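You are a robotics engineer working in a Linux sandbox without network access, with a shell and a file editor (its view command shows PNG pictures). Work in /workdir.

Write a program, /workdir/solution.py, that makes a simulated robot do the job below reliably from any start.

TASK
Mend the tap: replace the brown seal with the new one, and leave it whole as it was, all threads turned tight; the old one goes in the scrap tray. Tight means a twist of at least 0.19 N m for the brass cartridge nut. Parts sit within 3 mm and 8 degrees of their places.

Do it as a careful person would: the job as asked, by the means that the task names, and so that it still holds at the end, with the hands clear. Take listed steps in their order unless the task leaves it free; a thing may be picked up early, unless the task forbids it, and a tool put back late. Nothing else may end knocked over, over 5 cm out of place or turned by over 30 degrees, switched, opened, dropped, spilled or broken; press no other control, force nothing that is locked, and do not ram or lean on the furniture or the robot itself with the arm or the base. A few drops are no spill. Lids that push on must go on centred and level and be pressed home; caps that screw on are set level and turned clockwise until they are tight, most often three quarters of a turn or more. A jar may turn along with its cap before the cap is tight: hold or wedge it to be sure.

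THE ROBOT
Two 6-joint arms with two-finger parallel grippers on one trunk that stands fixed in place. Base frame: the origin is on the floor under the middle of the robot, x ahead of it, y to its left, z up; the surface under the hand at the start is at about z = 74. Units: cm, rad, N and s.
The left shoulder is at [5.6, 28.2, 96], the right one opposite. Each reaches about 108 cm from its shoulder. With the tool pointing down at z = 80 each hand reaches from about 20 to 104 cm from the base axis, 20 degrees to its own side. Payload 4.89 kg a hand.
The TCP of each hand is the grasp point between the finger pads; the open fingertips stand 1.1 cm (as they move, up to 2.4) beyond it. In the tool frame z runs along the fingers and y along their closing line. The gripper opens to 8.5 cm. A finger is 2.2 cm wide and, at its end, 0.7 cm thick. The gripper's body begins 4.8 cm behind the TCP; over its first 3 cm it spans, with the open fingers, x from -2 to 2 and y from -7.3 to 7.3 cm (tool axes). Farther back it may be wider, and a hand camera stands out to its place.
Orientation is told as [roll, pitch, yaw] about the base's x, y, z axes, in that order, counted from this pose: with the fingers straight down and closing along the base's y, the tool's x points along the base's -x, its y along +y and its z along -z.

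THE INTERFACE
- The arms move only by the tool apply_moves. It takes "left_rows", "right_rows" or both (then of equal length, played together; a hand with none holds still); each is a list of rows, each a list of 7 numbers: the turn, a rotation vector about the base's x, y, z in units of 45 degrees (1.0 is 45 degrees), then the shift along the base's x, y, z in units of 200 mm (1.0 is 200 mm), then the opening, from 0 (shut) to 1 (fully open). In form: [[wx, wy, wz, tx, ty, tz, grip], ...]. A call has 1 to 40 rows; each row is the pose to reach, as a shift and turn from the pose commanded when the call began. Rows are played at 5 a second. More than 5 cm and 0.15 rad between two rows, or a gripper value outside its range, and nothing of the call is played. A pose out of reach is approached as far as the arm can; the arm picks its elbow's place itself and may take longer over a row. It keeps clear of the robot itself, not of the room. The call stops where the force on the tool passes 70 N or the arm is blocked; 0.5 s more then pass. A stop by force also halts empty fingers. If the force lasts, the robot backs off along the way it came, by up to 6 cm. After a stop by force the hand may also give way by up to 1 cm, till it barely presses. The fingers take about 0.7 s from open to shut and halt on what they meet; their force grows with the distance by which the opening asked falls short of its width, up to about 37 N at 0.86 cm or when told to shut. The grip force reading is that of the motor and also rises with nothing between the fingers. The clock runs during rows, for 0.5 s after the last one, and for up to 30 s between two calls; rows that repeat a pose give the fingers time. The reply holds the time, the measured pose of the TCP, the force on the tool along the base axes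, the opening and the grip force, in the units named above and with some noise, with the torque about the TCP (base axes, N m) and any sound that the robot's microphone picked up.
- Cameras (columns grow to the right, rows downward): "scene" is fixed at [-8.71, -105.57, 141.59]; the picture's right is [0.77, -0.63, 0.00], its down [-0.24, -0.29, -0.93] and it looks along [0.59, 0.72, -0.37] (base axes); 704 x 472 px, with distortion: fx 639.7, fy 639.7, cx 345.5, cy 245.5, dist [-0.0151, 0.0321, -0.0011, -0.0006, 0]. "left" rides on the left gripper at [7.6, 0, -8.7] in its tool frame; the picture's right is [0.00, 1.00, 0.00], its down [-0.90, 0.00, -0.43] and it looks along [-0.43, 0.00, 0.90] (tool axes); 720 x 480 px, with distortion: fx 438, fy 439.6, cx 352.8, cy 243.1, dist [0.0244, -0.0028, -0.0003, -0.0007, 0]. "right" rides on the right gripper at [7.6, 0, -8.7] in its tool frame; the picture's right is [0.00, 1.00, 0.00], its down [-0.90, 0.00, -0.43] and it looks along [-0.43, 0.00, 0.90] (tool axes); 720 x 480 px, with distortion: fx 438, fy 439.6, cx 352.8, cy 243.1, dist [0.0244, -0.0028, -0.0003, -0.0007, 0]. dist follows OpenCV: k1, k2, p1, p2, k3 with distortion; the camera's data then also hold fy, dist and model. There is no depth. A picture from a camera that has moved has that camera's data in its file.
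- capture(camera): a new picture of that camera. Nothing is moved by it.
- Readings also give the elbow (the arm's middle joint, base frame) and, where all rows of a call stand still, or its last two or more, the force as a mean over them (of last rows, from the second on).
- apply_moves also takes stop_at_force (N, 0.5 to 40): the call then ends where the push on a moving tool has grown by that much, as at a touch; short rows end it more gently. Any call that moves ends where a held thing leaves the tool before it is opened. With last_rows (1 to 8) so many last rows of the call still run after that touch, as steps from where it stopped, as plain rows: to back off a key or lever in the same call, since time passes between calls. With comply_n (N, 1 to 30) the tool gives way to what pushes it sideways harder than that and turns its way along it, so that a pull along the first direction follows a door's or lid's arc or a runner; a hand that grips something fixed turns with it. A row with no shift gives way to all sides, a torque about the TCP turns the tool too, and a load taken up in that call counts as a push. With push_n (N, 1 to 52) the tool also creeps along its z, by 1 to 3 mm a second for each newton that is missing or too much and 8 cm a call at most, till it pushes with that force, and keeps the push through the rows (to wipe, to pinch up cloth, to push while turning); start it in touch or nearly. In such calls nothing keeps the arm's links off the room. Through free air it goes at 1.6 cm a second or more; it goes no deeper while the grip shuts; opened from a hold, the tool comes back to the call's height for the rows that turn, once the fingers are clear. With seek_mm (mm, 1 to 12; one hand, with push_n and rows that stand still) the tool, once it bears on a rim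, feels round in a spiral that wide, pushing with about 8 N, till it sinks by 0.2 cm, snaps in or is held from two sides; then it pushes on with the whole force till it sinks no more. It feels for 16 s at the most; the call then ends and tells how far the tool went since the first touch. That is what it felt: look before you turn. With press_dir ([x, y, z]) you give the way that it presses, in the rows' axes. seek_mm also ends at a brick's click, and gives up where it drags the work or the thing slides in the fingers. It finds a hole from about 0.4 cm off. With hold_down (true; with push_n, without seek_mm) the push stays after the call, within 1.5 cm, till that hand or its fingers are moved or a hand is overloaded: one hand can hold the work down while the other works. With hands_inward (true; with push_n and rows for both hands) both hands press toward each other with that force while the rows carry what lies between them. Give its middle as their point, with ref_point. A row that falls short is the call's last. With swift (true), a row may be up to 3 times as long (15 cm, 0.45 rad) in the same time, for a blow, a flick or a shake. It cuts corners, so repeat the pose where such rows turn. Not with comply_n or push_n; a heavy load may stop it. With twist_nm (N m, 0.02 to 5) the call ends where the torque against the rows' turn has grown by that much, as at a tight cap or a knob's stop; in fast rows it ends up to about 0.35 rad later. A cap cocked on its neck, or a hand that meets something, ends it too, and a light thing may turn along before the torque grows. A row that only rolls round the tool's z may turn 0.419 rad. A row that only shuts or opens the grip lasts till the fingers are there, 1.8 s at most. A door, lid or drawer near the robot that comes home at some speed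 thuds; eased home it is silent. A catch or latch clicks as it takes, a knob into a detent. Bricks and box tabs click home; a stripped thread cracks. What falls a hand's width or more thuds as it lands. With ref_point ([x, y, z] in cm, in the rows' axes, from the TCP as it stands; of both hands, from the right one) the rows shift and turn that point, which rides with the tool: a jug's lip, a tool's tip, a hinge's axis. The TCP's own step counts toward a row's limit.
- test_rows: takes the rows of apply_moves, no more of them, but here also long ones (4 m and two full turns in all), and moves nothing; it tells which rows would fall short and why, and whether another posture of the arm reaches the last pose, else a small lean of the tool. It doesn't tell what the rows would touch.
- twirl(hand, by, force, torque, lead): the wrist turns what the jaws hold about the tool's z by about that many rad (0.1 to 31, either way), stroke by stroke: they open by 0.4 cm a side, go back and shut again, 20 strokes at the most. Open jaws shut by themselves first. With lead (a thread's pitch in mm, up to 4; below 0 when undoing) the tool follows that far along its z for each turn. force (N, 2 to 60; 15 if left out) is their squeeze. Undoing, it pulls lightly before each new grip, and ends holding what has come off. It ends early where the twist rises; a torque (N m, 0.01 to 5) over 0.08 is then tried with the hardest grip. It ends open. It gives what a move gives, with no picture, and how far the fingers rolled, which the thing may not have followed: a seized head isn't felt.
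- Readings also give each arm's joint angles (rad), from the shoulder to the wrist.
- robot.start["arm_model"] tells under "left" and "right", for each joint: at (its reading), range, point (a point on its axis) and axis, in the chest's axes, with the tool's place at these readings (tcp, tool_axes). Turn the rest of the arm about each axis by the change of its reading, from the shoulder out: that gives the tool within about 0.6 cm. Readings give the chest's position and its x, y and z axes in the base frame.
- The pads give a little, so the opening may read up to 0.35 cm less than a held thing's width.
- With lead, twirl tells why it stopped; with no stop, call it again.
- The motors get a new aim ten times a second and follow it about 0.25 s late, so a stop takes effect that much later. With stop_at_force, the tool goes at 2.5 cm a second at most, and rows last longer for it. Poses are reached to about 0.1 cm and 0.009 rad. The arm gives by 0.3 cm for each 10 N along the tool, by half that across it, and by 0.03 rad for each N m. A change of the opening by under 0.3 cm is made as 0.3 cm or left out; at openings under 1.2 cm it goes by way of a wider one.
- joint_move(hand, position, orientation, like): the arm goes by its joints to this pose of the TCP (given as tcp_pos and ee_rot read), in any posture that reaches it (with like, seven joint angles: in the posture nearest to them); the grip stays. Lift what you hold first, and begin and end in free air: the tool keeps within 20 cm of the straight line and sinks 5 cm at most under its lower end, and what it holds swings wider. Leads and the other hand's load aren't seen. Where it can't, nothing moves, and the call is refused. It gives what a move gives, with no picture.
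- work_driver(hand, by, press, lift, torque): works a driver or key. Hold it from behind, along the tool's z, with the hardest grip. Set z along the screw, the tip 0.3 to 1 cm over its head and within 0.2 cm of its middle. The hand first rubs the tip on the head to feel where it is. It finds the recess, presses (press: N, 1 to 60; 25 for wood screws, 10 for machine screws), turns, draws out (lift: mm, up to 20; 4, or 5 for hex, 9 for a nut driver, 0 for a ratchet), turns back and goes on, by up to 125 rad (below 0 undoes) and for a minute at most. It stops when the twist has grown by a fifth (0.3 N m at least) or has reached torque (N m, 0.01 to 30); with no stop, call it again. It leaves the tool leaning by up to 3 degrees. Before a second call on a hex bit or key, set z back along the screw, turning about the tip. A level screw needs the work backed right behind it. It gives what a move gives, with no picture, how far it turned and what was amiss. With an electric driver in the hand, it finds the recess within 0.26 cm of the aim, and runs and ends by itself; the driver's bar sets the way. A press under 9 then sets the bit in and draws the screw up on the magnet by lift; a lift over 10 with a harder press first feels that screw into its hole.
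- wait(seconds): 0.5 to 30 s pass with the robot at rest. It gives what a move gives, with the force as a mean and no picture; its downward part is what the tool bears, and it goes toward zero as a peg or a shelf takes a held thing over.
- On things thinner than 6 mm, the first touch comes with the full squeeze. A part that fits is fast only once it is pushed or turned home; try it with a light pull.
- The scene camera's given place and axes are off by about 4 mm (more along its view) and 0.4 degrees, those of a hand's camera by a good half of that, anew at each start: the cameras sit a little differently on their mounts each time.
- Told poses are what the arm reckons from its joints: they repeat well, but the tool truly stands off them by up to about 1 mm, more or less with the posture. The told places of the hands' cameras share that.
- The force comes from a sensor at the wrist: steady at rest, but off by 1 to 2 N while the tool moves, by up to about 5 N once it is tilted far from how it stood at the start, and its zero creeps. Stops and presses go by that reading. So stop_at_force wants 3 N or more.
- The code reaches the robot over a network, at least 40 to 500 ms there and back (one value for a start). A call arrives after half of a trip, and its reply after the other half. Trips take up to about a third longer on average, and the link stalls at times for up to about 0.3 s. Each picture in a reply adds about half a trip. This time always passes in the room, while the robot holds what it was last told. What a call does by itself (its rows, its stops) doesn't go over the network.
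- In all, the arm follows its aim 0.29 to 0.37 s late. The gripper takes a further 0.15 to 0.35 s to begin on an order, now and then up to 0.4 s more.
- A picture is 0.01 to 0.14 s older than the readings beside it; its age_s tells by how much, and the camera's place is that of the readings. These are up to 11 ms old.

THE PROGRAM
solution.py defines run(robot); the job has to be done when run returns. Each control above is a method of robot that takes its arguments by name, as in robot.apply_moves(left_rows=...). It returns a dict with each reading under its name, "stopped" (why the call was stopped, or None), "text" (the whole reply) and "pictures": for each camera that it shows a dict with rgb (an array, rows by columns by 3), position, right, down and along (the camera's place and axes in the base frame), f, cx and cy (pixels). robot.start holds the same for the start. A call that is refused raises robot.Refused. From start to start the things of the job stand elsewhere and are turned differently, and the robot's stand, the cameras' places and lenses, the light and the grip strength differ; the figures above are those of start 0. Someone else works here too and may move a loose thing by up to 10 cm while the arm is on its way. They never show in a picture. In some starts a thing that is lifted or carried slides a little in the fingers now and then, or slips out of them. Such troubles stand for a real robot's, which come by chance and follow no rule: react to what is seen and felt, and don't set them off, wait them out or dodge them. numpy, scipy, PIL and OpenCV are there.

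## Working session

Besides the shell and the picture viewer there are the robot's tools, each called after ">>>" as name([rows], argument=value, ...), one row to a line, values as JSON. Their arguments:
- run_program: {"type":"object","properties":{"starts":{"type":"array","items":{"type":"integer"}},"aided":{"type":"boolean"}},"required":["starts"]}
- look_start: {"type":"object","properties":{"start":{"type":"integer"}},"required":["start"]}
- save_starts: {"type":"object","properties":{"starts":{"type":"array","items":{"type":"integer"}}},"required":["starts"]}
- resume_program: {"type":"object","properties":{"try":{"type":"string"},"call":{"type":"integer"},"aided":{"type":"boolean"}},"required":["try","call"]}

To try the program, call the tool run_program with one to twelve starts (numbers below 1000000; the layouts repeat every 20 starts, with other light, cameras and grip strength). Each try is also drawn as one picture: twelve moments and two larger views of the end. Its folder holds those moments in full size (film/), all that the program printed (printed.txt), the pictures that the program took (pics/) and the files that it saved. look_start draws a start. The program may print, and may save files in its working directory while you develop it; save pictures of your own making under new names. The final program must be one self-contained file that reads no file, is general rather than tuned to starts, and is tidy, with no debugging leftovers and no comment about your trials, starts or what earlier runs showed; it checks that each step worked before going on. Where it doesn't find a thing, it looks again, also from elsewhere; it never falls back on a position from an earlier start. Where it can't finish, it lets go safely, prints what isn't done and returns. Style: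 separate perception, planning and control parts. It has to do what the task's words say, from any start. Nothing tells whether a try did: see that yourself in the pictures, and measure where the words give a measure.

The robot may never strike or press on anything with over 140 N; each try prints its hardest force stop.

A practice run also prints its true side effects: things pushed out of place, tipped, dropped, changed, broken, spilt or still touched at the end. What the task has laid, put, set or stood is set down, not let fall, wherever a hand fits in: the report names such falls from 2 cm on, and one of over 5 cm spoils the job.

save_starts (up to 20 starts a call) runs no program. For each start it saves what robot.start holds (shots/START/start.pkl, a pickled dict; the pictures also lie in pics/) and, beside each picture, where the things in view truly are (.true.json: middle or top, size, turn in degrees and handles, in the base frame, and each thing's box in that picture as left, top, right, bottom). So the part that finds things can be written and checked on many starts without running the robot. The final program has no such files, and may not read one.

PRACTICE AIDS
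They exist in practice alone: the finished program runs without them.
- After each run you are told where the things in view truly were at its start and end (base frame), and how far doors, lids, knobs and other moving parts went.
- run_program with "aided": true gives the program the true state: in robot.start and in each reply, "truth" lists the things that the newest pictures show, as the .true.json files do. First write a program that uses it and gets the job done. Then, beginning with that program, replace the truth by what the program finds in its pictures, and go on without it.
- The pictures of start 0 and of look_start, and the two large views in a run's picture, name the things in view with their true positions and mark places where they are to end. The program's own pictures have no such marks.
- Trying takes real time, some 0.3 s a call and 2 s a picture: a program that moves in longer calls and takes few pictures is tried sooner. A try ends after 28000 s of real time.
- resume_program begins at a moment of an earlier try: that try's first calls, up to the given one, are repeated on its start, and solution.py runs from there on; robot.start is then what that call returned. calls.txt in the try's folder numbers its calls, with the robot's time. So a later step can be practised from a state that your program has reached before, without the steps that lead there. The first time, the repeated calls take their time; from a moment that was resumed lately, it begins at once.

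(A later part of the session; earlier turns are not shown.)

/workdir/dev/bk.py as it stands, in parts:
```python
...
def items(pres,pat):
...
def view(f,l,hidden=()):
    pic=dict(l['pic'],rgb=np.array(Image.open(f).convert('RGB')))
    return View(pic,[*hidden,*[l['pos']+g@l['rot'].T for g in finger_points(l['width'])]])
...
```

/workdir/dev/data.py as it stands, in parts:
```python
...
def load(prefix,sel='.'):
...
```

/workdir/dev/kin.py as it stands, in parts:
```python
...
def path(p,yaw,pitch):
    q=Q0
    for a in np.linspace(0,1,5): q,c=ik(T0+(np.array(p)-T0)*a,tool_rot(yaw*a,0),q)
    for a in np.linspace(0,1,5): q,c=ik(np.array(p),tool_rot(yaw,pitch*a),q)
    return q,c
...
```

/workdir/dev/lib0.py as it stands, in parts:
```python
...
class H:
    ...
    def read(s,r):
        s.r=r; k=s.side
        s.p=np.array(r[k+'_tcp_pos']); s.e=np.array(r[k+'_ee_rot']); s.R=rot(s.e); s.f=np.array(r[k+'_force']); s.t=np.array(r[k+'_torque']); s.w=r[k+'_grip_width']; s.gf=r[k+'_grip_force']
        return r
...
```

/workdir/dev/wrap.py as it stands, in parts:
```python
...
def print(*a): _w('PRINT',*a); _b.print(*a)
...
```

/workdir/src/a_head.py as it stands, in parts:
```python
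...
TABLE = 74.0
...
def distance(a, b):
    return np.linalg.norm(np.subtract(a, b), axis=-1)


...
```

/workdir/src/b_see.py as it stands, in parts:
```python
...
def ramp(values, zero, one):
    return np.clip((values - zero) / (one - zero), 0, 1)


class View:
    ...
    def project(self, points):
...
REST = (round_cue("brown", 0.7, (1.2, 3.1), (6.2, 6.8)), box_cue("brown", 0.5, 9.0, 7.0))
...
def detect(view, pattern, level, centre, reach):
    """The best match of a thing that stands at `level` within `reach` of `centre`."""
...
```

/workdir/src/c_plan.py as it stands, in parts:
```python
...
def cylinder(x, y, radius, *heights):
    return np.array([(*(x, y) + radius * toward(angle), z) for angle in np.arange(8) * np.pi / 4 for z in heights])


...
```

```bash
cd /workdir; sed -n 400,760p src/d_ctl.py
```

```text
                arm.shift([*push[:2] * 0.025, 0.1])
            elif push[2] > 2.5:
                offset = next(pecks, None)
                if offset is None:
                    break
                arm.rise(0.6)
                arm.shift([*centre + offset - arm.aim[:2], 0])
        return False

    # ---------------------------------------------------------------- the nut

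    def grip_nut(self, yaw, lift):
        arm = self.right
        arm.set_fingers(NUT.grips[0].width + 1.3)
        arm.roll(yaw - arm.angles[0])
        arm.move([*self.bench.tap, NUT.seat + NUT.grips[0].height + lift], (yaw, 0, 0))
        arm.take(NUT.grips[0])

    def feel_axis(self):
        """The fingers centre the hand on the fixed nut, along their closing line."""
        for yaw, axis in ((0.0, 1), (-np.pi / 2, 0)):
            self.grip_nut(yaw, 0.0)
            self.bench.tap[axis] = self.right.tcp[axis]

    def unscrew(self):
        """Undoes the nut till it comes away with a light pull; ends holding it."""
        arm, turned = self.right, 0.0
        for stroke in range(10):
            self.grip_nut(STROKE[0], min(turned, THREAD) * LEAD)
            if stroke == 0:
                arm.roll(0.3, step=0.04)
            arm.rise(0.12)
            arm.roll(STROKE[1] - arm.angles[0])
            turned += STROKE[1] - STROKE[0]
            if turned > THREAD + 0.8:
                arm.rise(1.0, step=0.2, stop_at_force=6)
                if not arm.stopped:
                    return
        raise Failure("the nut does not come off")

    def snug_up(self, lift):
        """Takes a fresh grip and turns slowly till the twist is TIGHT; gives the angle the nut went freely."""
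        arm, play, firm = self.right, 0.0, 0
        self.grip_nut(STROKE[1] - 1, lift)
        unloaded = arm.torque[2]
        while play < 1.0 and firm < 5:
            turned = -arm.roll(-0.05, step=0.025)
            twist = arm.torque[2] - unloaded
            if twist > TIGHT:
                break
            if twist > 0.7 * TIGHT:     # a weak grip slips before TIGHT
                firm += 1
            else:
                play += max(turned, 0.02)
        return play

    def screw_down(self):
        """Turns the nut till a fresh grip finds it tight; tells whether it went all the way down its thread."""
        arm, turned = self.right, 0.0
        for _ in range(12):
            self.grip_nut(STROKE[1], max(THREAD - turned, 0) * LEAD)
            arm.rise(-0.15)
            turned -= arm.roll(STROKE[0] - STROKE[1], twist_nm=0.15)
            if not arm.stopped:
                continue
            for _ in range(4):
                play = self.snug_up(max(THREAD - turned, 0) * LEAD)
                turned += play
                if play < 0.08:
                    return turned > THREAD - 2.0
                if play > 0.9:
                    break
        raise Failure("the nut does not get tight")

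    # ---------------------------------------------------------------- stripping and building

    def grip_on_tap(self, part):
        """Takes hold of a part on the tap, whether it is on its seat or hangs above it; None if it is not there."""
        bench, arm, hold = self.bench, self.use(self.right), Hold(part.grips[0])
        for level in bench.levels_on_tap(part):
            place = self.see_on_tap(part, level) if part.arm else bench.seat_of(part)
            if place:
                self.reach_for(arm, hold, replace(place, xy=bench.tap, level=level))
                if arm.try_to_take(hold.grip):
                    bench.handled.add(part)
                    bench.places.pop(part, None)
                    return hold
        return None

    def lift_off(self, part):
        """Takes a part off the tap and lays it on the bench; False if it is not on the tap."""
        arm, untouched = self.right, part not in self.bench.handled
        hold = self.grip_on_tap(part)
        if hold is None:
            return False
        if part is NUT:
            if untouched:
                self.feel_axis()
            self.unscrew()
        else:
            arm.rise(2.0, step=0.3)
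        arm.lift_clear(1.5)
        self.park(arm, part, hold)
        return True

    def take_off(self, part):
        """Gets a part into a slot on the bench: from the tap, or from wherever a slip has left it."""
        if not self.lift_off(part):
            self.tidy(part, self.find(part))

    def pick_for_fitting(self, part):
        """Takes a part off the bench so that its place in the hand is known."""
        bench = self.bench
        for _ in range(TRIES):
            place = self.find(part)
            if hold := fitting_hold(bench, self.right.shoulder, part, place):
                break
            self.tidy(part, place)
        else:
            raise Failure(f"there is no way to take the {part.name}")
        arm, centre = self.use(self.right), place.xy
        if part.arm:
            self.reach_for(arm, hold, place)
        else:
            self.reach_for(arm, hold, replace(place, heading=1.5 * np.pi))
            arm.take(hold.grip)
            centre = arm.tcp[:2]
            arm.let_go()
            arm.roll(-arm.angles[0])
        arm.take(hold.grip)
        bench.places.pop(part)
        return Hold(replace(hold.grip, reach=(arm.tcp[:2] - centre) @ arm.axes[:2, 0], height=arm.tcp[2] - TABLE))

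    def press_lever_home(self):
        """Presses on the lever's hub till it snaps on or sinks; tells whether it did."""
        arm, home = self.right, False
        arm.set_fingers(0.0)
        arm.move([*self.bench.tap, SAFE])
        unloaded = arm.force[2]
        arm.touch_down(TAP_TOP + 1.5, 4.0, 0.25)
        touched = arm.tcp[2]
        while not home and arm.force[2] - unloaded < 32 and arm.tcp[2] > TAP_TOP + 1.0:
            arm.rise(-0.2, settle=2)
            home = "snap" in arm.heard or (arm.force[2] - unloaded > 25 and arm.tcp[2] < touched - 0.1)
        arm.lift_clear()
        return home

    def put_on(self, part):
        """Fits a part from the bench to its seat on the tap."""
        bench = self.bench
        if part not in bench.places:
            self.lift_off(part)     # a slip may have left it on the tap
        if part is LEVER:
            self.straighten_spout()
        hold, arm, seat = self.pick_for_fitting(part), self.right, bench.seat_of(part)
        tcp, angles = hold.hand_pose(seat.xy, seat.level, seat.heading)
        arm.travel([*tcp[:2], SAFE], angles)
        rests_at = tcp[2] + {NUT: THREAD * LEAD + 0.15, LEVER: 0.15}.get(part, 0.0)
        if not self.lower(arm, rests_at):
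            arm.lift_clear(1.5)
            self.park(arm, part, hold)
            raise Setback("it does not go on")
        if part is NUT and not self.screw_down():
            self.lift_off(part)
            raise Setback("it got tight too early")
        arm.let_go()
        arm.lift_clear()
        if (part is LEVER and not self.press_lever_home()) or (part.arm and not self.sits_right(part)):
            self.lift_off(part)
            raise Setback("it does not sit as it did")
        if part is SPOUT:
            bench.places[part] = seat

    def sits_right(self, part):
        seat = self.bench.seat_of(part)
        seen = self.see_on_tap(part, seat.level)
        return seen is not None and distance(seen.xy, seat.xy) < 0.3 and abs(wrap(seen.heading - seat.heading)) < 0.08

    def straighten_spout(self):
        """Swings the spout back if a knock has turned it."""
        arm, hold = self.right, Hold(SPOUT.grips[1])
        for _ in range(3):
            spout = self.see_spout()
            turn = wrap(self.bench.headings[SPOUT] - spout.heading)
            if abs(turn) < 0.08:
                return
            self.reach_for(arm, hold, spout)
            arm.take(hold.grip)
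            arm.swing(self.bench.tap, turn)
            arm.let_go()
        raise Setback("the spout does not stay as it stood")

    # ---------------------------------------------------------------- the seals

    def grip_seal_on_tap(self, arm, seal):
        """Takes a seal that is round the column, leaning past it; gives the seal's level, or None."""
        for level in self.bench.levels_on_tap(seal):
            tcp, angles = leaning_pose(self.bench.tap, level, arm.outward, ON_COLUMN)
            arm.travel([*tcp[:2], SAFE], angles, 7.5)
            arm.touch_down(tcp[2], 5.0, 0.5)
            arm.set_fingers(seal.grips[0].close_to)
            if abs(arm.width - seal.grips[0].width) < 0.3:
                self.bench.handled.add(seal)
                return level
            arm.set_fingers(7.5)
            arm.lift_clear(1.5)
        return None

    def carry_seal_off(self, arm, seal, place, yaw):
        """Draws the seal in the fingers up the column and lays it down."""
        for _ in range(4):
            arm.rise(THREAD_TOP + 3.0 - arm.tcp[2], step=0.5, stop_at_force=8)
            if not arm.stopped:
                break
        arm.lift_clear()
        arm.take(seal.grips[0])
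        tcp, angles = leaning_pose(place.xy, place.level + 4.5, yaw, AT_THE_TIPS, 0.7)
        arm.travel(tcp, angles)
        arm.load = None
        arm.touch_down(tcp[2] - 5.3, 3.5, 0.3)
        arm.set_fingers(6.3)
        arm.rise(8.0)
        self.bench.places[seal] = place

    def find_box(self, box):
        """The middle of the tray's floor, or of the rest's rails."""
        return replace(self.find(box), level=BOXES[box][2])

    def scrap_old_seal(self):
        """Gets the old seal into the tray: from the column, or from wherever a slip has left it."""
        bench, arm = self.bench, self.left
        for _ in range(TRIES):
            tray = self.find_box(SCRAP_TRAY)
            if OLD_SEAL not in bench.places and self.grip_seal_on_tap(self.use(arm), OLD_SEAL):
                self.carry_seal_off(arm, OLD_SEAL, replace(tray, xy=tray.xy - (0, 1)), arm.outward)
                continue
            if OLD_SEAL not in bench.handled:
                raise Setback("the fingers did not find it")
            try:
                place = self.find(OLD_SEAL)
            except Missing as missing:
                raise Lapse(missing) from None
            if bench.lies_in(SCRAP_TRAY, place.xy, OLD_SEAL.radius):
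                return
            self.move_seal(OLD_SEAL, place, tray)
        raise Lapse("it does not stay there")

    def move_seal(self, seal, place, goal):
        """Takes a seal off the bench to a goal, or to a slot from where the other arm can go on."""
        arm, hold = self.pick_anyhow(seal, place)
        if distance(goal.xy, arm.shoulder) > REACH + 5:
            self.park(arm, seal, hold)
        else:
            self.lay_down(arm, hold, replace(goal, heading=goal.heading - hold.turn))
            self.bench.places[seal] = goal

    def pick_new_seal(self):
        """Takes the new seal from its rest with a leaning hand; False if it is on its seat already."""
        bench, arm = self.bench, self.right
        for _ in range(TRIES):
            rest = self.find_box(SEAL_REST)
            yaw = max(wrap(rest.heading + np.array([0, np.pi])), key=lambda way: toward(way) @ (rest.xy - bench.tap))
            if NEW_SEAL in bench.handled and NEW_SEAL not in bench.places:
                level = self.grip_seal_on_tap(self.use(arm), NEW_SEAL)
                if level == NEW_SEAL.seat:
                    return False
                if level:
                    self.carry_seal_off(arm, NEW_SEAL, rest, yaw)
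            bench.places.setdefault(NEW_SEAL, rest)
            place = self.find(NEW_SEAL)
            if distance(place.xy, rest.xy) < 1.5:
                break
            self.move_seal(NEW_SEAL, place, replace(rest, heading=yaw))
        else:
            raise Failure("the new seal does not get on its rest")
        self.use(arm)
        tcp, angles = leaning_pose(place.xy, rest.level, yaw, AT_THE_TIPS)
        arm.travel(tcp + [0, 0, 4.5], angles, 7.0)
        arm.touch_down(tcp[2], 4.0)
        arm.take(NEW_SEAL.grips[0])
        bench.handled.add(NEW_SEAL)
        bench.places.pop(NEW_SEAL)
        arm.rise(1.5, step=0.3)
        return True

    def centre_by_touch(self, arm):
        """Centres the held seal, by touching the cartridge with its inside from four sides."""
        for way in np.eye(3)[[0, 1]]:
            middle, touches = arm.aim, []
            for sign in (1, -1):
                arm.shift(sign * 1.1 * way, step=0.07, stop_at_force=3.5)
                touches.append(arm.tcp @ way)
                arm.move(middle)
            arm.move(middle + (np.mean(touches) - middle @ way) * way)

    def fit_new_seal(self):
        arm, tap = self.right, self.bench.tap
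        if self.pick_new_seal():
            tcp, angles = leaning_pose(tap, TAP_TOP + 0.3, arm.outward, AT_THE_TIPS)
            arm.travel([*tcp[:2], SAFE], angles)
            arm.move(tcp)
            arm.rise(-2.6, step=1.3, settle=4)      # briskly over the cartridge, which springs the seal round again
            arm.move(leaning_pose(tap, THREAD_TOP + 0.7, arm.outward, AT_THE_TIPS)[0], step=0.5)
            self.centre_by_touch(arm)
            seat = leaning_pose(tap, NEW_SEAL.seat, arm.outward, AT_THE_TIPS)[0][2] - 0.1
            if not self.lower(arm, seat, 8) or abs(arm.width - NEW_SEAL.grips[0].width) > 0.3:
                self.carry_seal_off(arm, NEW_SEAL, replace(self.bench.places[SEAL_REST], level=RAIL_TOP), arm.outward)
                raise Setback("it did not go down the column")
        arm.set_fingers(6.5)
        arm.lift_clear()

    # ---------------------------------------------------------------- the whole job

    def steps(self):
        yield "find the tap", self.find_tap
        for part in STACK:
            yield f"take off the {part.name}", partial(self.take_off, part)
            if part is LEVER:
                yield "note how the spout stands", self.see_spout
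        yield "put the old seal in the scrap tray", self.scrap_old_seal
        yield "fit the new seal", self.fit_new_seal
        for part in reversed(STACK):
            yield f"put back the {part.name}", partial(self.put_on, part)

    def free_hands(self):
        """Sets down, right where it is, whatever a hand still holds."""
        for arm in (self.right, self.left):
            if arm.load:
                with suppress(Setback):
                    arm.touch_down(TABLE + 1.0, 4.0)
                    arm.let_go()

    def stand_clear(self):
        self.free_hands()
        for arm in (self.right, self.left):
            try:
                arm.move([*arm.aim[:2], max(arm.aim[2], HIGH)])
            except Setback as setback:
                print(f"The {arm.side} hand stays where it is: {setback}.")


def run(robot):
    mender, undone = Mender(robot), []
    steps = list(mender.steps())
    for index, (name, step) in enumerate(steps):
        try:
            mender.persist(name, step)
        except (Failure, robot.Refused) as failure:
            print(f"Could not {name}: {failure}.")
            if not isinstance(failure, Lapse):
                undone += [later for later, _ in steps[index:]]
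                break
            undone.append(name)
    mender.stand_clear()
    print(f"Not done: {'; '.join(undone)}." if undone else "The tap is mended and the old seal lies in the scrap tray.")
```

```bash
cd /workdir; cat dev/mk.sh dev/wrap.py dev/g.sh dev/bk.py dev/sum.py dev/m.py; ls runs | tail -30
```

```text
#!/bin/bash
# mk.sh [extra dev files]: dev build with logging; mk.sh final: clean build
cd /workdir; cat src/[a-z]_*.py > solution.py
[ "$1" = final ] || cat dev/wrap.py "$@" >> solution.py
python -m pyflakes solution.py 2>/dev/null; python -c "import ast;ast.parse(open('solution.py').read())"; wc -l solution.py


# ---- dev logging wrapper
import pickle as _pk, builtins as _b, inspect as _in
_f=open('log.txt','w'); _LOG=[]; _ST={'truth':[], 'watch':None, 'ctx':''}
def _w(*a): _f.write(' '.join(map(str,a))+'\n'); _f.flush()
def print(*a): _w('PRINT',*a); _b.print(*a)
_N={'lever':('tap lever',3.3),'dome':('chrome dome',0),'nut':('cartridge nut',0),'bearing ring':('bearing',0),'spout':('spout',4.65),'old seal':('brown seal',0),'new seal':('new seal',0),'scrap tray':('scrap tray',0),'seal rest':('seal rest',0)}
def _true(name):
    T=[t for t in _ST['truth'] if _N[name][0] in t['name'] and 'centre' in t]
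    if not T: return None
    t=T[0]; az=np.radians(t["yaw"]-(0 if name in("scrap tray","seal rest") else 90)); return t,np.array(t['centre'])-_N[name][1]*np.r_[toward(az),0],az
def _stack(): return '>'.join(f.function for f in _in.stack(0)[::-1] if f.function in Mender.__dict__ and f.function not in('persist','use'))
class _Proxy:
    def __init__(s,r): s.r=r; s.start=r.start; s.Refused=r.Refused; s.n=0
    def __getattr__(s,name):
        def call(**k):
            r=getattr(s.r,name)(**k); s.n+=1; _ST['truth']=r.get('truth',[])
            side='left' if 'left_rows' in k or k.get('camera')=='left' or k.get('hand')=='left' else 'right'
            if name=='capture':
                p=dict(r['pictures'][k['camera']]); p.pop('rgb'); a=_ST[side]
                _LOG.append(dict(tag=f"{_ST['watch']} {_stack().split('>')[-1]}",cam=side,pic=p,truth=_ST['truth'],pos=a.tcp,rot=a.axes,width=a.width)); _pk.dump(_LOG,open('log.pkl','wb'))
                _w(s.n,'LOOK',_stack()); return r
            if side+'_tcp_pos' not in r: _w(s.n,name,r.get('text','')[:300]); return r
            t=_true(_ST['watch']) if _ST['watch'] else None; tt=''
            if t: tt=f"{t[1].round(2).tolist()} T{t[0]['tilt']} Y{np.degrees(wrap(t[2])):.0f} in{(tool_axes(*r[side+'_ee_rot'][::-1]).T@(t[1]-r[side+'_tcp_pos'])).round(2).tolist()}"
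            heard=' '.join(l for l in r.get('text','').split('\n') if 'heard' in l)
            _w(s.n,side[0].upper(),_stack().split('>')[-1],r['time_s'],f"p{r[side+'_tcp_pos']} e{np.round(r[side+'_ee_rot'],2).tolist()} f{r[side+'_force']} tz{r[side+'_torque'][2]} a{k.get(side+'_rows',[[0]])[-1][-1]*8.5:.1f} w{r[side+'_grip_width']} g{r[side+'_grip_force']}",tt,(r.get('stopped') or '').replace('stopped in row','SR').replace(f'({side} hand): the','')[:50],heard)
            if 'short' in r.get('text','') or 'reach' in r.get('text',''): _w('   TEXT',[l for l in r['text'].splitlines() if 'short' in l or 'reach' in l],r[side+'_joint angles'])
            return r
        return call
_detect=detect
def detect(view,pattern,level,centre,reach):
    s=_detect(view,pattern,level,centre,reach); e=''
    nm=[t.name for t in (*STACK,OLD_SEAL,NEW_SEAL,SCRAP_TRAY,SEAL_REST) if t.pattern is pattern]
    t=_true(nm[0]) if nm else None
    if t:
        e=f"err{(s.xy-t[1][:2]).round(2).tolist()} {np.degrees(wrap(2*(s.heading-t[2]))/2):.1f} T{t[0]['tilt']} z{t[0]['centre'][2]}"
    _w('  SEE',('J-' if isinstance(view,Survey) else '')+(nm[0] if nm else ([f'{f.name}@{np.degrees(f.roll):.0f}' for F in FALLEN.values() for f in F if f.pattern is pattern]+['PLATE'])[0]),f'{s.xy.round(2).tolist()} L{level:.1f} h{np.degrees(s.heading):.1f} score {s.score:.2f}',e); return s
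_persist=Mender.persist
def _p(self,name,step):
    _ST.update(left=self.left,right=self.right,watch=([k for k in ('old seal','new seal','lever','dome','nut','bearing ring','spout') if k in name]+['lever'])[0])
    _w('STEP',name); r=_persist(self,name,step); b=self.bench
    _w('STATE',repr(dict(n=self.right.robot.n,tap=b.tap.round(3).tolist(),bias=self.right.bias.round(3).tolist(),headings={k.name:round(float(v),4) for k,v in b.headings.items()},handled=[k.name for k in b.handled],places={k.name:(v.xy.round(2).tolist(),float(v.level),round(float(v.heading),3)) for k,v in b.places.items()},angles=[a.angles.round(3).tolist() for a in (self.left,self.right)])))
    return r
Mender.persist=_p
_run=run
def run(robot): _run(_Proxy(robot))
#!/bin/bash
# compact log view: drops looks/travel of searches, merges SEE lines
python - "$@" <<'P'
import sys,re
L=open(f'/workdir/runs/{sys.argv[1]}/log.txt').read().splitlines(); pat=sys.argv[2] if len(sys.argv)>2 else '.'
see=[]
def flush():
    if see:
        best={}
        for n,xy,lv,sc in see:
            if n not in best or sc>best[n][2]: best[n]=(xy,lv,sc)
        b=max(best,key=lambda n:best[n][2])
        print('   SEE',b,best[b][0],best[b][1],' '.join(f'{n}={v[2]:.2f}' for n,v in best.items())); see.clear()
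for l in L:
    m=re.match(r'\s+SEE (.*?) (\[.*?\]) L(\S+) h\S+ score (\S+)',l)
    if m: see.append((m[1],m[2],m[3],float(m[4]))); continue
    if re.match(r'\d+ (LOOK|[LR] (find|make_out|arm_for|look_closely))',l) or l.startswith('STATE'):
        if 'LOOK' in l: flush()
        continue
    flush()
    if re.match(r'\d+ [LR]',l) and not re.search(pat,l): continue
    print(re.sub(r'force on.*| tz\S+','',l)[:175])
flush()
P
import sys,glob,os,pickle,re,random
from PIL import Image, ImageDraw
exec(''.join(open(f'/workdir/src/{f}').read() for f in ('a_head.py','b_see.py','c_plan.py')))
def items(pres,pat):
    out=[]
    for pre in pres:
      for d in sorted(glob.glob(f'/workdir/runs/{pre}*')):
        if not os.path.exists(d+'/log.pkl'): continue
        fs=[f for f in sorted(glob.glob(d+'/pics/*.png'),key=lambda f:int(os.path.basename(f).split('_')[0])) if not os.path.basename(f).startswith('000')]
        L=pickle.load(open(d+'/log.pkl','rb')); fs=fs[-len(L):]
        out+=[(d,f,l) for f,l in zip(fs,L) if re.search(pat,l['tag'])]
    return out
def view(f,l,hidden=()):
    pic=dict(l['pic'],rgb=np.array(Image.open(f).convert('RGB')))
    return View(pic,[*hidden,*[l['pos']+g@l['rot'].T for g in finger_points(l['width'])]])
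if __name__=='__main__':
    I=items(['057','059','060'],r' find$'); random.seed(int(sys.argv[1]))
    byrun={}
    for i in I: byrun.setdefault(i[0],[]).append(i)
    S=[random.choice(v) for v in byrun.values()]; random.shuffle(S); S=S[:24]
    W=Image.new('RGB',(320*4,214*6))
    for k,(d,f,l) in enumerate(S):
        v=view(f,l); free=v.free.astype(np.float32)
        g=(v.maps['grey']>0.2)*free
        m=cv2.blur(g,(121,121))>0.55*cv2.blur(free,(121,121))
        im=v.camera['rgb'].copy(); im[m]=im[m]*0.6+np.array([0,100,0]); im[v.free==0]//=2
        im=Image.fromarray(im).rotate(180).resize((320,214)); ImageDraw.Draw(im).text((2,2),os.path.basename(d),fill=(255,255,0)); W.paste(im,(k%4*320,k//4*214))
    W.save('/workdir/pics/a.png'); print(len(I),len(byrun))
import sys,glob,re,os,numpy as np
# sum.py runprefix...: digest of dev logs
for pre in sys.argv[1:]:
  for d in sorted(glob.glob(f'/workdir/runs/{pre}*')):
    if not os.path.exists(d+'/log.txt'): continue
    L=open(d+'/log.txt').read().splitlines()
    sc={}
    for l in L:
        m=re.match(r'\s+SEE (.*?) \[[-\d., ]+\] L.*score ([-\d.]+)(?: err\[(.*?), (.*?)\])?',l)
        if m: sc.setdefault(m[1].strip("[]'"),[]).append((float(m[2]),np.hypot(float(m[3]),float(m[4])) if m[3] else np.nan))
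    print(os.path.basename(d),' '.join(f"{k[:9]}:"+'/'.join(f'{s*100:.0f}'+('' if not e>0.3 else f'({e:.1f})') for s,e in v) for k,v in sc.items()))
    nut=[re.search(r'tz(\S+)',l)[1] for l in L if ' snug_up ' in l]
    print('   nut',nut[-4:], 'snap' if any('snap' in l and 'press_lever' in l for l in L) else 'NO SNAP', 'lower calls',sum(' lower ' in l for l in L))
import sys,glob,os,pickle,re
from PIL import Image, ImageDraw
# usage: m.py run_dir_prefix cols scale regex|a:b
ds=sorted(glob.glob(f'/workdir/runs/{sys.argv[1]}*'))
cols=int(sys.argv[2]); sc=float(sys.argv[3]); sel=sys.argv[4] if len(sys.argv)>4 else '.'
items=[]
for d in ds:
    fs=[f for f in sorted(glob.glob(d+'/pics/*.png'),key=lambda f:int(os.path.basename(f).split('_')[0])) if not os.path.basename(f).startswith('000')]
    L=pickle.load(open(d+'/log.pkl','rb')) if os.path.exists(d+'/log.pkl') else [dict(tag='')]*len(fs)
    fs=fs[-len(L):]
    it=[(f,os.path.basename(d)+' '+os.path.basename(f)[:-4]+' '+l['tag']) for f,l in zip(fs,L)]
    if re.fullmatch(r'-?\d*:-?\d*',sel):
        a,b=sel.split(':'); it=it[int(a or 0):int(b) if b else None]
    else: it=[i for i in it if re.search(sel,i[1])]
    items+=it
w,h=int(720*sc),int(480*sc)
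W=Image.new('RGB',(w*cols,h*((len(items)+cols-1)//cols)))
for i,(f,t) in enumerate(items):
    im=Image.open(f).convert('RGB')
    if 'scene' not in f: im=im.rotate(180)
    im=im.resize((w,h),Image.LANCZOS); ImageDraw.Draw(im).text((4,h-14),t,fill=(255,255,0))
    W.paste(im,((i%cols)*w,(i//cols)*h))
W.save('/workdir/pics/a.png'); print(len(items),W.size)
060_start149
060_start150
060_start151
061_start10
061_start1635
061_start9
062_start0
062_start10
062_start11
062_start14
062_start142
062_start147
062_start149
062_start15
062_start151
062_start1635
062_start2
062_start9
063_start140
063_start143
063_start145
063_start148
063_start149
063_start151
063_start152
063_start153
063_start154
063_start155
063_start157
063_start159
```

```bash
cd /workdir; grep -h "SEE seal rest" runs/0[456]*/log.txt | grep err | python -c "
import sys,re,numpy as np
v=[]
for l in sys.stdin:
    m=re.search(r'score (\S+) err\[(.*?), (.*?)\]',l); v.append((float(m[1]),np.hypot(float(m[2]),float(m[3]))))
v=np.array(v); t=v[v[:,1]<1]; print(len(v),len(t),np.percentile(t[:,0],[0,1,5,10,25,50,75,100])); print(np.sort(v[v[:,1]>=1][:,0])[-10:])"
for d in runs/0[456]*; do [ -f $d/log.txt ] && grep "SEE seal rest" $d/log.txt | python -c "
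import sys,re
s=[float(re.search(r'score (\S+)',l)[1]) for l in sys.stdin]
if len(s)>1 and min(s[:2])<0.6: print('$d',s[:6])"; done; python dev/m.py 063_start154 3 0.6 'new seal' 
```

```text
322 221 [0.39  0.412 0.45  0.52  0.68  0.76  0.82  0.96 ]
[0.38 0.39 0.39 0.4  0.4  0.41 0.44 0.46 0.46 0.47]
runs/040_start0 [0.53, 0.68]
runs/040_start4 [0.52, 0.75, 0.76]
runs/041_start12 [0.53, 0.66]
runs/058_start17 [0.54, 0.68]
runs/058_start18 [0.57, 0.68]
runs/059_start0 [0.52, 0.67, 0.64]
runs/059_start4 [0.57, 0.74, 0.74]
runs/060_start143 [0.34, 0.25, 0.29, 0.2, 0.29, 0.33]
runs/063_start140 [0.57, 0.74, 0.9]
runs/063_start143 [0.35, 0.7, 0.71, 0.86, 0.74]
runs/063_start148 [0.8, 0.37, 0.74, 0.7, 0.86, 0.72]
runs/063_start154 [0.44, 0.48, 0.47, 0.49, 0.28, 0.41]
runs/063_start159 [0.53, 0.67, 0.62, 0.79, 0.64]
131 (1296, 12672)
```

```bash
cd /workdir; cat > /tmp/r.py <<'E'
import sys; sys.path.insert(0,'dev'); sys.argv=['x']
exec(open('dev/bk.py').read().split("if __name__")[0])
I=items(['063_start154','060_start143','063_start159','058_start17'],r'new seal look_closely')
seen={}
W=Image.new('RGB',(480*3,320*4))
k=0
for d,f,l in I:
    if d in seen: continue
    seen[d]=1
    v=view(f,l)
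    rgb=v.camera['rgb']
    W.paste(Image.fromarray(rgb).resize((480,320)),(0,k*320))
    W.paste(Image.fromarray((v.maps['brown']*255).astype(np.uint8)).resize((480,320)),(480,k*320))
    W.paste(Image.fromarray(np.clip(v.maps['light']*255+128,0,255).astype(np.uint8)).resize((480,320)),(960,k*320))
    k+=1
W.save('pics/a.png')
E
python /tmp/r.py
```

```text
(no output)
```

View /workdir/pics/a.png

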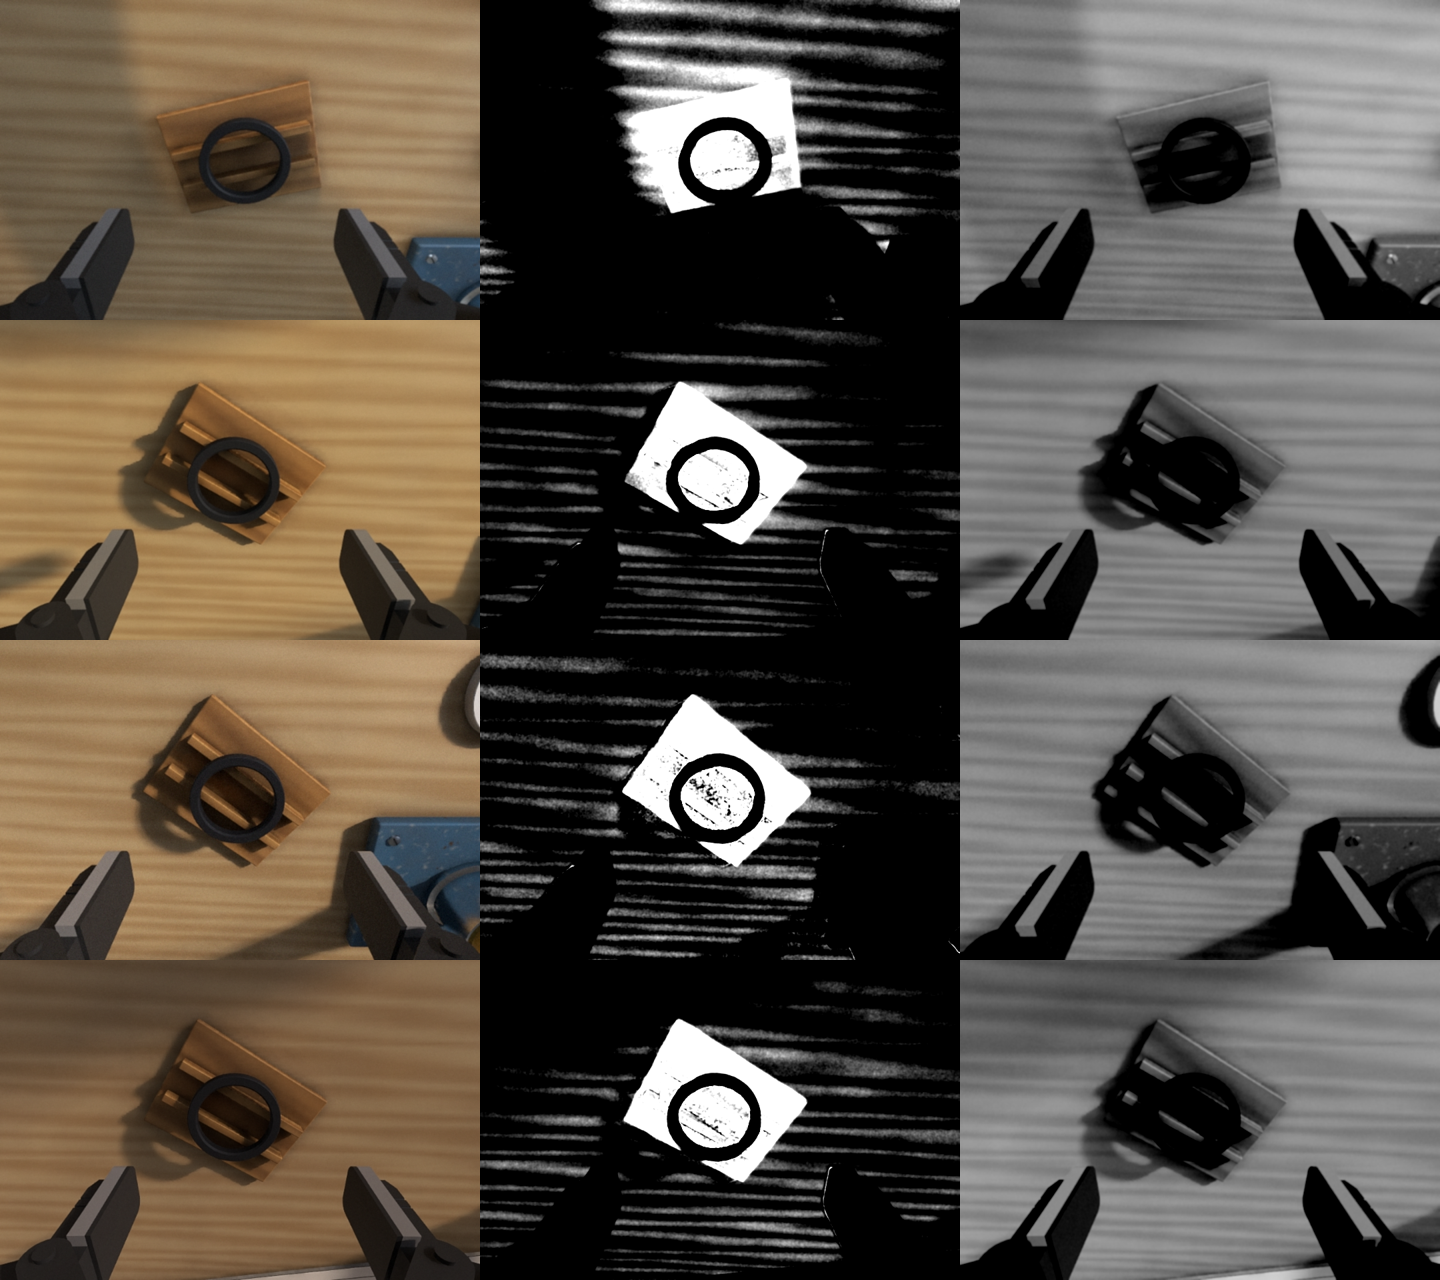

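```bash
cd /workdir; cat > /tmp/r.py <<'E'
import sys; sys.path.insert(0,'dev'); sys.argv=['x']
exec(open('dev/bk.py').read().split("if __name__")[0])
from multiprocessing import Pool
I=items(['04','058','059','060','063'],r'(new seal|lever) (look_closely|find_tap|find)$')
def raw(pic):
    rgb = cv2.GaussianBlur(pic.astype(np.float32), (0, 0), 1.0)
    red, green, blue = np.log(rgb + 4).transpose(2, 0, 1)
    warmth, tint, shade = red - blue, green - (red + blue) / 2, (red + green + blue) / 3
    wood = np.abs(tint - np.median(tint[tint > np.percentile(tint, 40)])) < 0.08
    wood &= np.abs(warmth - np.percentile(warmth[wood], 70, method="nearest")) < 0.15
    return [(values - np.median(values[wood])) for values in (warmth, tint, shade)]
V={'A':lambda w,t,s: ramp(w,0.03,0.16),'B':lambda w,t,s: ramp(w,0.05,0.3),'C':lambda w,t,s: ramp(w-0.3*s,0.05,0.3),'D':lambda w,t,s: ramp(w-0.3*s,0.1,0.3),'E':lambda w,t,s: ramp(w-0.5*s,0.1,0.35),'F':lambda w,t,s: ramp(w-0.3*s,0.05,0.2)}
def job(it):
    d,f,l=it
    T=[t for t in l['truth'] if 'seal rest' in t['name'] and 'centre' in t]
    if not T: return None
    t=T[0]; v=view(f,l); c=np.array(t['centre'])
    px=v.project(c[None]); 
    if not(110<px[0][0]<610 and 80<px[1][0]<400): return None
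    w,ti,s=raw(v.camera['rgb']); out={}
    for k,fn in V.items():
        v.maps['brown']=(fn(w,ti,s)*ramp(ti,-0.25,-0.13)*ramp(ti,0.12,0.05)).astype(np.float32)
        a=detect(v,REST,TABLE,c[:2],3)
        v2=view(f,l,[cylinder(*c[:2],5.5,TABLE,TABLE+1.5)]); v2.maps=v.maps
        b=detect(v2,REST,TABLE,c[:2]+(0,0),25)
        out[k]=(a.score,distance(a.xy,c[:2]),b.score)
    return os.path.basename(d),l['tag'],l['pos'][2],out
random.seed(0)
byrun={}
for i in I: byrun.setdefault((i[0],i[2]['tag']),[]).append(i)
S=[x for v in byrun.values() for x in v[:3]]
with Pool(os.cpu_count()) as p: R=[r for r in p.map(job,S) if r]
pickle.dump(R,open('/tmp/R.pkl','wb'))
for name,sel in (('close',lambda z:z<90),('high',lambda z:z>=90)):
    Q=[r for r in R if sel(r[2])]; print(name,len(Q))
    for k in V:
        a=np.array([r[3][k] for r in Q]); print(k,'true',np.percentile(a[:,0],[0,2,10,50]).round(2),'err',np.percentile(a[:,1],[50,90,100]).round(2),'false',np.percentile(a[:,2],[50,90,100]).round(2))
E
nproc; time python /tmp/r.py
```

```text
2
close 119
A true [0.28 0.49 0.68 0.76] err [0.21 0.43 3.37] false [0.07 0.13 0.22]
B true [0.12 0.35 0.62 0.69] err [0.23 0.48 2.3 ] false [0.01 0.04 0.08]
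C true [0.18 0.43 0.55 0.69] err [0.31 0.52 2.32] false [0.06 0.13 0.26]
D true [0.21 0.44 0.64 0.79] err [0.26 0.45 2.29] false [0.03 0.1  0.28]
E true [0.2  0.48 0.53 0.72] err [0.34 0.53 2.34] false [0.07 0.16 0.24]
F true [0.22 0.37 0.45 0.6 ] err [0.38 0.61 2.3 ] false [0.11 0.21 0.27]
high 120
A true [0.37 0.4  0.52 0.74] err [0.31 0.69 1.51] false [0.08 0.15 0.34]
B true [0.   0.38 0.45 0.64] err [0.28 0.53 1.48] false [0.02 0.06 0.19]
C true [0.31 0.39 0.5  0.68] err [0.38 0.74 1.81] false [0.11 0.22 0.37]
D true [0.33 0.41 0.55 0.75] err [0.37 0.67 1.74] false [0.06 0.16 0.33]
E true [0.37 0.4  0.53 0.69] err [0.36 0.81 1.74] false [0.11 0.31 0.46]
F true [0.31 0.33 0.42 0.59] err [0.4  0.99 1.79] false [0.19 0.33 0.5 ]
real	3m28.877s
user	5m42.544s
sys	0m26.980s
```

```bash
cd /workdir; python - <<'E'
import pickle
R=pickle.load(open('/tmp/R.pkl','rb'))
for r in sorted(R,key=lambda r:r[3]['A'][0])[:22]: print(r[0],r[1],round(r[2]),[round(float(x),2) for x in r[3]['A']],[round(float(x),2) for x in r[3]['D']])
E
dev/g.sh 063_start157 'pick_any|reach_for|take|tidy|lay_down' | grep -n -B3 -A14 "can't get there" | sed -n 1,150p
```

```text
060_start146 lever look_closely 84 [0.28, 3.37, 0.06] [0.21, 2.29, 0.03]
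063_start159 new seal look_closely 82 [0.34, 0.88, 0.1] [0.45, 0.93, 0.21]
060_start144 lever find_tap 97 [0.37, 1.37, 0.16] [0.37, 0.97, 0.07]
060_start147 lever find_tap 97 [0.38, 1.1, 0.05] [0.7, 0.39, 0.04]
063_start155 lever find_tap 97 [0.4, 0.28, 0.13] [0.54, 1.13, 0.09]
063_start145 lever find_tap 97 [0.41, 0.73, 0.09] [0.56, 0.75, 0.06]
063_start154 new seal find 105 [0.43, 0.66, 0.34] [0.72, 0.5, 0.06]
063_start154 lever find_tap 109 [0.44, 0.72, 0.25] [0.69, 0.53, 0.18]
040_start4 lever find_tap 97 [0.45, 0.06, 0.15] [0.33, 0.58, 0.14]
059_start4 lever find_tap 97 [0.45, 0.05, 0.14] [0.35, 0.67, 0.09]
063_start154 new seal find 105 [0.47, 0.37, 0.21] [0.75, 0.33, 0.06]
059_start0 lever find_tap 109 [0.47, 0.9, 0.14] [0.6, 0.14, 0.03]
040_start0 lever find_tap 109 [0.48, 0.9, 0.14] [0.68, 0.39, 0.03]
063_start154 new seal look_closely 82 [0.48, 0.2, 0.12] [0.77, 0.26, 0.02]
063_start154 new seal look_closely 82 [0.49, 0.21, 0.09] [0.77, 0.26, 0.02]
049_start625 lever find_tap 97 [0.5, 0.92, 0.28] [0.6, 1.45, 0.06]
063_start154 lever find_tap 97 [0.52, 0.63, 0.11] [0.55, 0.43, 0.06]
059_start5 lever find_tap 97 [0.52, 0.05, 0.05] [0.59, 0.2, 0.03]
040_start5 lever find_tap 97 [0.52, 0.14, 0.04] [0.56, 0.19, 0.05]
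060_start145 lever find_tap 97 [0.53, 0.16, 0.08] [0.53, 0.77, 0.07]
063_start159 lever find_tap 109 [0.53, 0.32, 0.15] [0.52, 0.49, 0.31]
063_start159 lever find 105 [0.54, 0.27, 0.09] [0.55, 0.45, 0.27]
82-   TEXT ["right hand out of reach, approached as far as the arm can: row 10 (row 10: the arm would meet the robot's body; short by 0.6 cm and 0.0 rad)"] [-0.482, -0.604, 0.0, 
83-   TEXT ["right hand out of reach, approached as far as the arm can: row 1 (row 1: the arm would meet the robot's body; short by 1.7 cm and 0.0 rad)"] [-0.48, -0.602, 0.0, 2.7
84-   TEXT ["right hand out of reach, approached as far as the arm can: row 1 (row 1: the arm would meet the robot's body; short by 1.7 cm and 0.0 rad)"] [-0.48, -0.602, 0.0, 2.7
85:PRINT Trying again to fit the new seal: the right arm can't get there.
86-   TEXT ["right hand out of reach, approached as far as the arm can: row 1 (row 1: the arm would meet the robot's body; short by 0.5 cm and 0.0 rad)"] [-0.48, -0.602, 0.0, 2.7
87-   SEE seal rest [64.95, -31.38] 74.0 seal rest=0.95
88-   SEE new seal [75.85, -23.11] 75.4 new seal=0.14
89-   SEE new seal [64.37, -6.11] 74.5 new seal=0.21
90-   SEE new seal [71.09, -5.85] 74.5 new seal=0.23
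91-   SEE new seal [66.24, -2.03] 74.5 new seal=0.16
92-   SEE new seal [71.02, -5.85] 74.5 new seal=0.22
93-   SEE new seal [64.38, 3.91] 74.5 new seal=0.13
94-   SEE new seal [67.84, 28.18] 74.5 new seal=0.07
95-   SEE new seal [71.41, -0.51] 74.5 new seal=0.15
96-   SEE new seal [72.46, -5.83] 74.5 new seal=0.18
97-   SEE new seal [64.43, -6.01] 74.5 new seal=0.23
98-   SEE new seal [40.04, -19.69] 74.5 new seal=0.96
99-   SEE new seal [40.13, -19.89] 74.0 new seal=1.00
--
165-   TEXT ['left hand out of reach, approached as far as the arm can: row 1 (row 1: joint 3 at its end (1 is at the shoulder); short by 2.1 cm and 0.035 rad)'] [0.353, 1.213, 0.
166-   TEXT ['left hand out of reach, approached as far as the arm can: row 1 (row 1: joint 3 at its end (1 is at the shoulder); short by 2.1 cm and 0.035 rad)'] [0.353, 1.215, 0.
167-   TEXT ['left hand out of reach, approached as far as the arm can: row 1 (row 1: joint 3 at its end (1 is at the shoulder); short by 1.9 cm and 0.035 rad)'] [0.353, 1.215, 0.
168:PRINT Trying again to put back the dome: the left arm can't get there.
169-   TEXT ['left hand out of reach, approached as far as the arm can: row 1 (row 1: joint 3 at its end (1 is at the shoulder); short by 1.6 cm and 0.035 rad)'] [0.353, 1.208, 0.
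170-   TEXT ['left hand out of reach, approached as far as the arm can: row 1 (row 1: joint 3 at its end (1 is at the shoulder); short by 1.5 cm and 0.017 rad)'] [0.353, 1.204, 0.
171-   TEXT ['left hand out of reach, approached as far as the arm can: row 1 (row 1: joint 3 at its end (1 is at the shoulder); short by 1.4 cm and 0.017 rad)'] [0.351, 1.199, 0.
172:PRINT Trying again to put back the dome: the left arm can't get there.
173-   TEXT ['left hand out of reach, approached as far as the arm can: row 1 (row 1: joint 3 at its end (1 is at the shoulder); short by 1.2 cm and 0.017 rad)'] [0.351, 1.196, 0.
174-   TEXT ['left hand out of reach, approached as far as the arm can: row 1 (row 1: joint 3 at its end (1 is at the shoulder); short by 2.5 cm and 0.052 rad)'] [0.351, 1.192, 0.
175-   TEXT ['left hand out of reach, approached as far as the arm can: row 1 (row 1: joint 3 at its end (1 is at the shoulder); short by 2.0 cm and 0.0 rad)'] [0.351, 1.187, 0.0,
176:PRINT Trying again to put back the dome: the left arm can't get there.
177-   TEXT ['left hand out of reach, approached as far as the arm can: row 1 (row 1: joint 3 at its end (1 is at the shoulder); short by 1.1 cm and 0.0 rad)'] [0.351, 1.169, 0.0,
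178-   TEXT ['left hand out of reach, approached as far as the arm can: row 1 (row 1: joint 3 at its end (1 is at the shoulder); short by 0.7 cm and 0.0 rad)'] [0.349, 1.171, 0.0,
179-   TEXT ['left hand out of reach, approached as far as the arm can: row 1 (row 1: joint 3 at its end (1 is at the shoulder); short by 0.5 cm and 0.0 rad)'] [0.351, 1.152, 0.0,
180:PRINT Trying again to put back the dome: the left arm can't get there.
181-502 R reach_for 1197.4 p[68.0, -0.98, 94.98] e[0.0, -0.0, -0.01] f[0.0, -0.6, 0.6] a7.6 w7.6 g0.1 [28.0, 17.9, 75.8] T0 Y174 in[40.21, 18.48, 19.14]  
182-503 R reach_for 1198.7 p[68.01, -1.01, 94.03] e[0.0, -0.0, -0.01] f[0.6, 0.4, 0.9] a7.6 w7.6 g0.1 [28.0, 17.9, 75.8] T0 Y174 in[40.21, 18.51, 18.19]  
183-504 R reach_for 1201.8 p[68.02, -1.0, 89.44] e[0.0, -0.0, -0.01] f[0.3, 0.6, 0.7] a7.6 w7.6 g0.1 [28.0, 17.9, 75.8] T0 Y174 in[40.22, 18.51, 13.6]  
184-507 R reach_for 1207.8 p[68.03, -1.0, 91.04] e[0.0, -0.0, -0.01] f[0.8, 0.3, 0.7] a7.6 w7.64 g0.1 [28.0, 17.9, 75.8] T0 Y174 in[40.23, 18.51, 15.2]  
185-508 R reach_for 1210.8 p[68.02, -1.0, 86.58] e[0.0, -0.0, -0.01] f[0.9, 0.3, 0.7] a7.6 w7.64 g0.0 [28.0, 17.9, 75.8] T0 Y174 in[40.21, 18.52, 10.74]  
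186-   SEE dome [69.55, 3.78] 74.5 dome=0.21 dome@180=0.20 dome@90=0.19
187-   SEE dome [28.15, 17.1] 74.5 dome=0.69 dome@180=0.55 dome@90=0.56
188-   TEXT ['right hand out of reach, approached as far as the arm can: row 19 (row 19: the arm would meet the other arm; short by 1.8 cm and 0.14 rad)'] [1.047, 0.391, 0.0, 1.58
189-   TEXT ['right hand out of reach, approached as far as the arm can: row 1 (row 1: the arm would meet the other arm; short by 0.9 cm and 0.07 rad)'] [1.047, 0.391, 0.0, 1.587,
190-   TEXT ['right hand out of reach, approached as far as the arm can: row 1 (row 1: the arm would meet the other arm; short by 0.9 cm and 0.07 rad)'] [1.047, 0.391, 0.0, 1.587,
191-   SEE dome@90 [60.46, 2.68] 74.5 dome=0.13 dome@180=0.08 dome@90=0.22
192-   SEE dome [63.21, 1.34] 74.5 dome=0.25 dome@180=0.18 dome@90=0.16
193-   SEE dome@90 [61.51, 6.99] 74.5 dome=0.18 dome@180=0.13 dome@90=0.29
194-   SEE dome [64.68, 26.22] 74.5 dome=0.28 dome@180=0.16 dome@90=0.27
```

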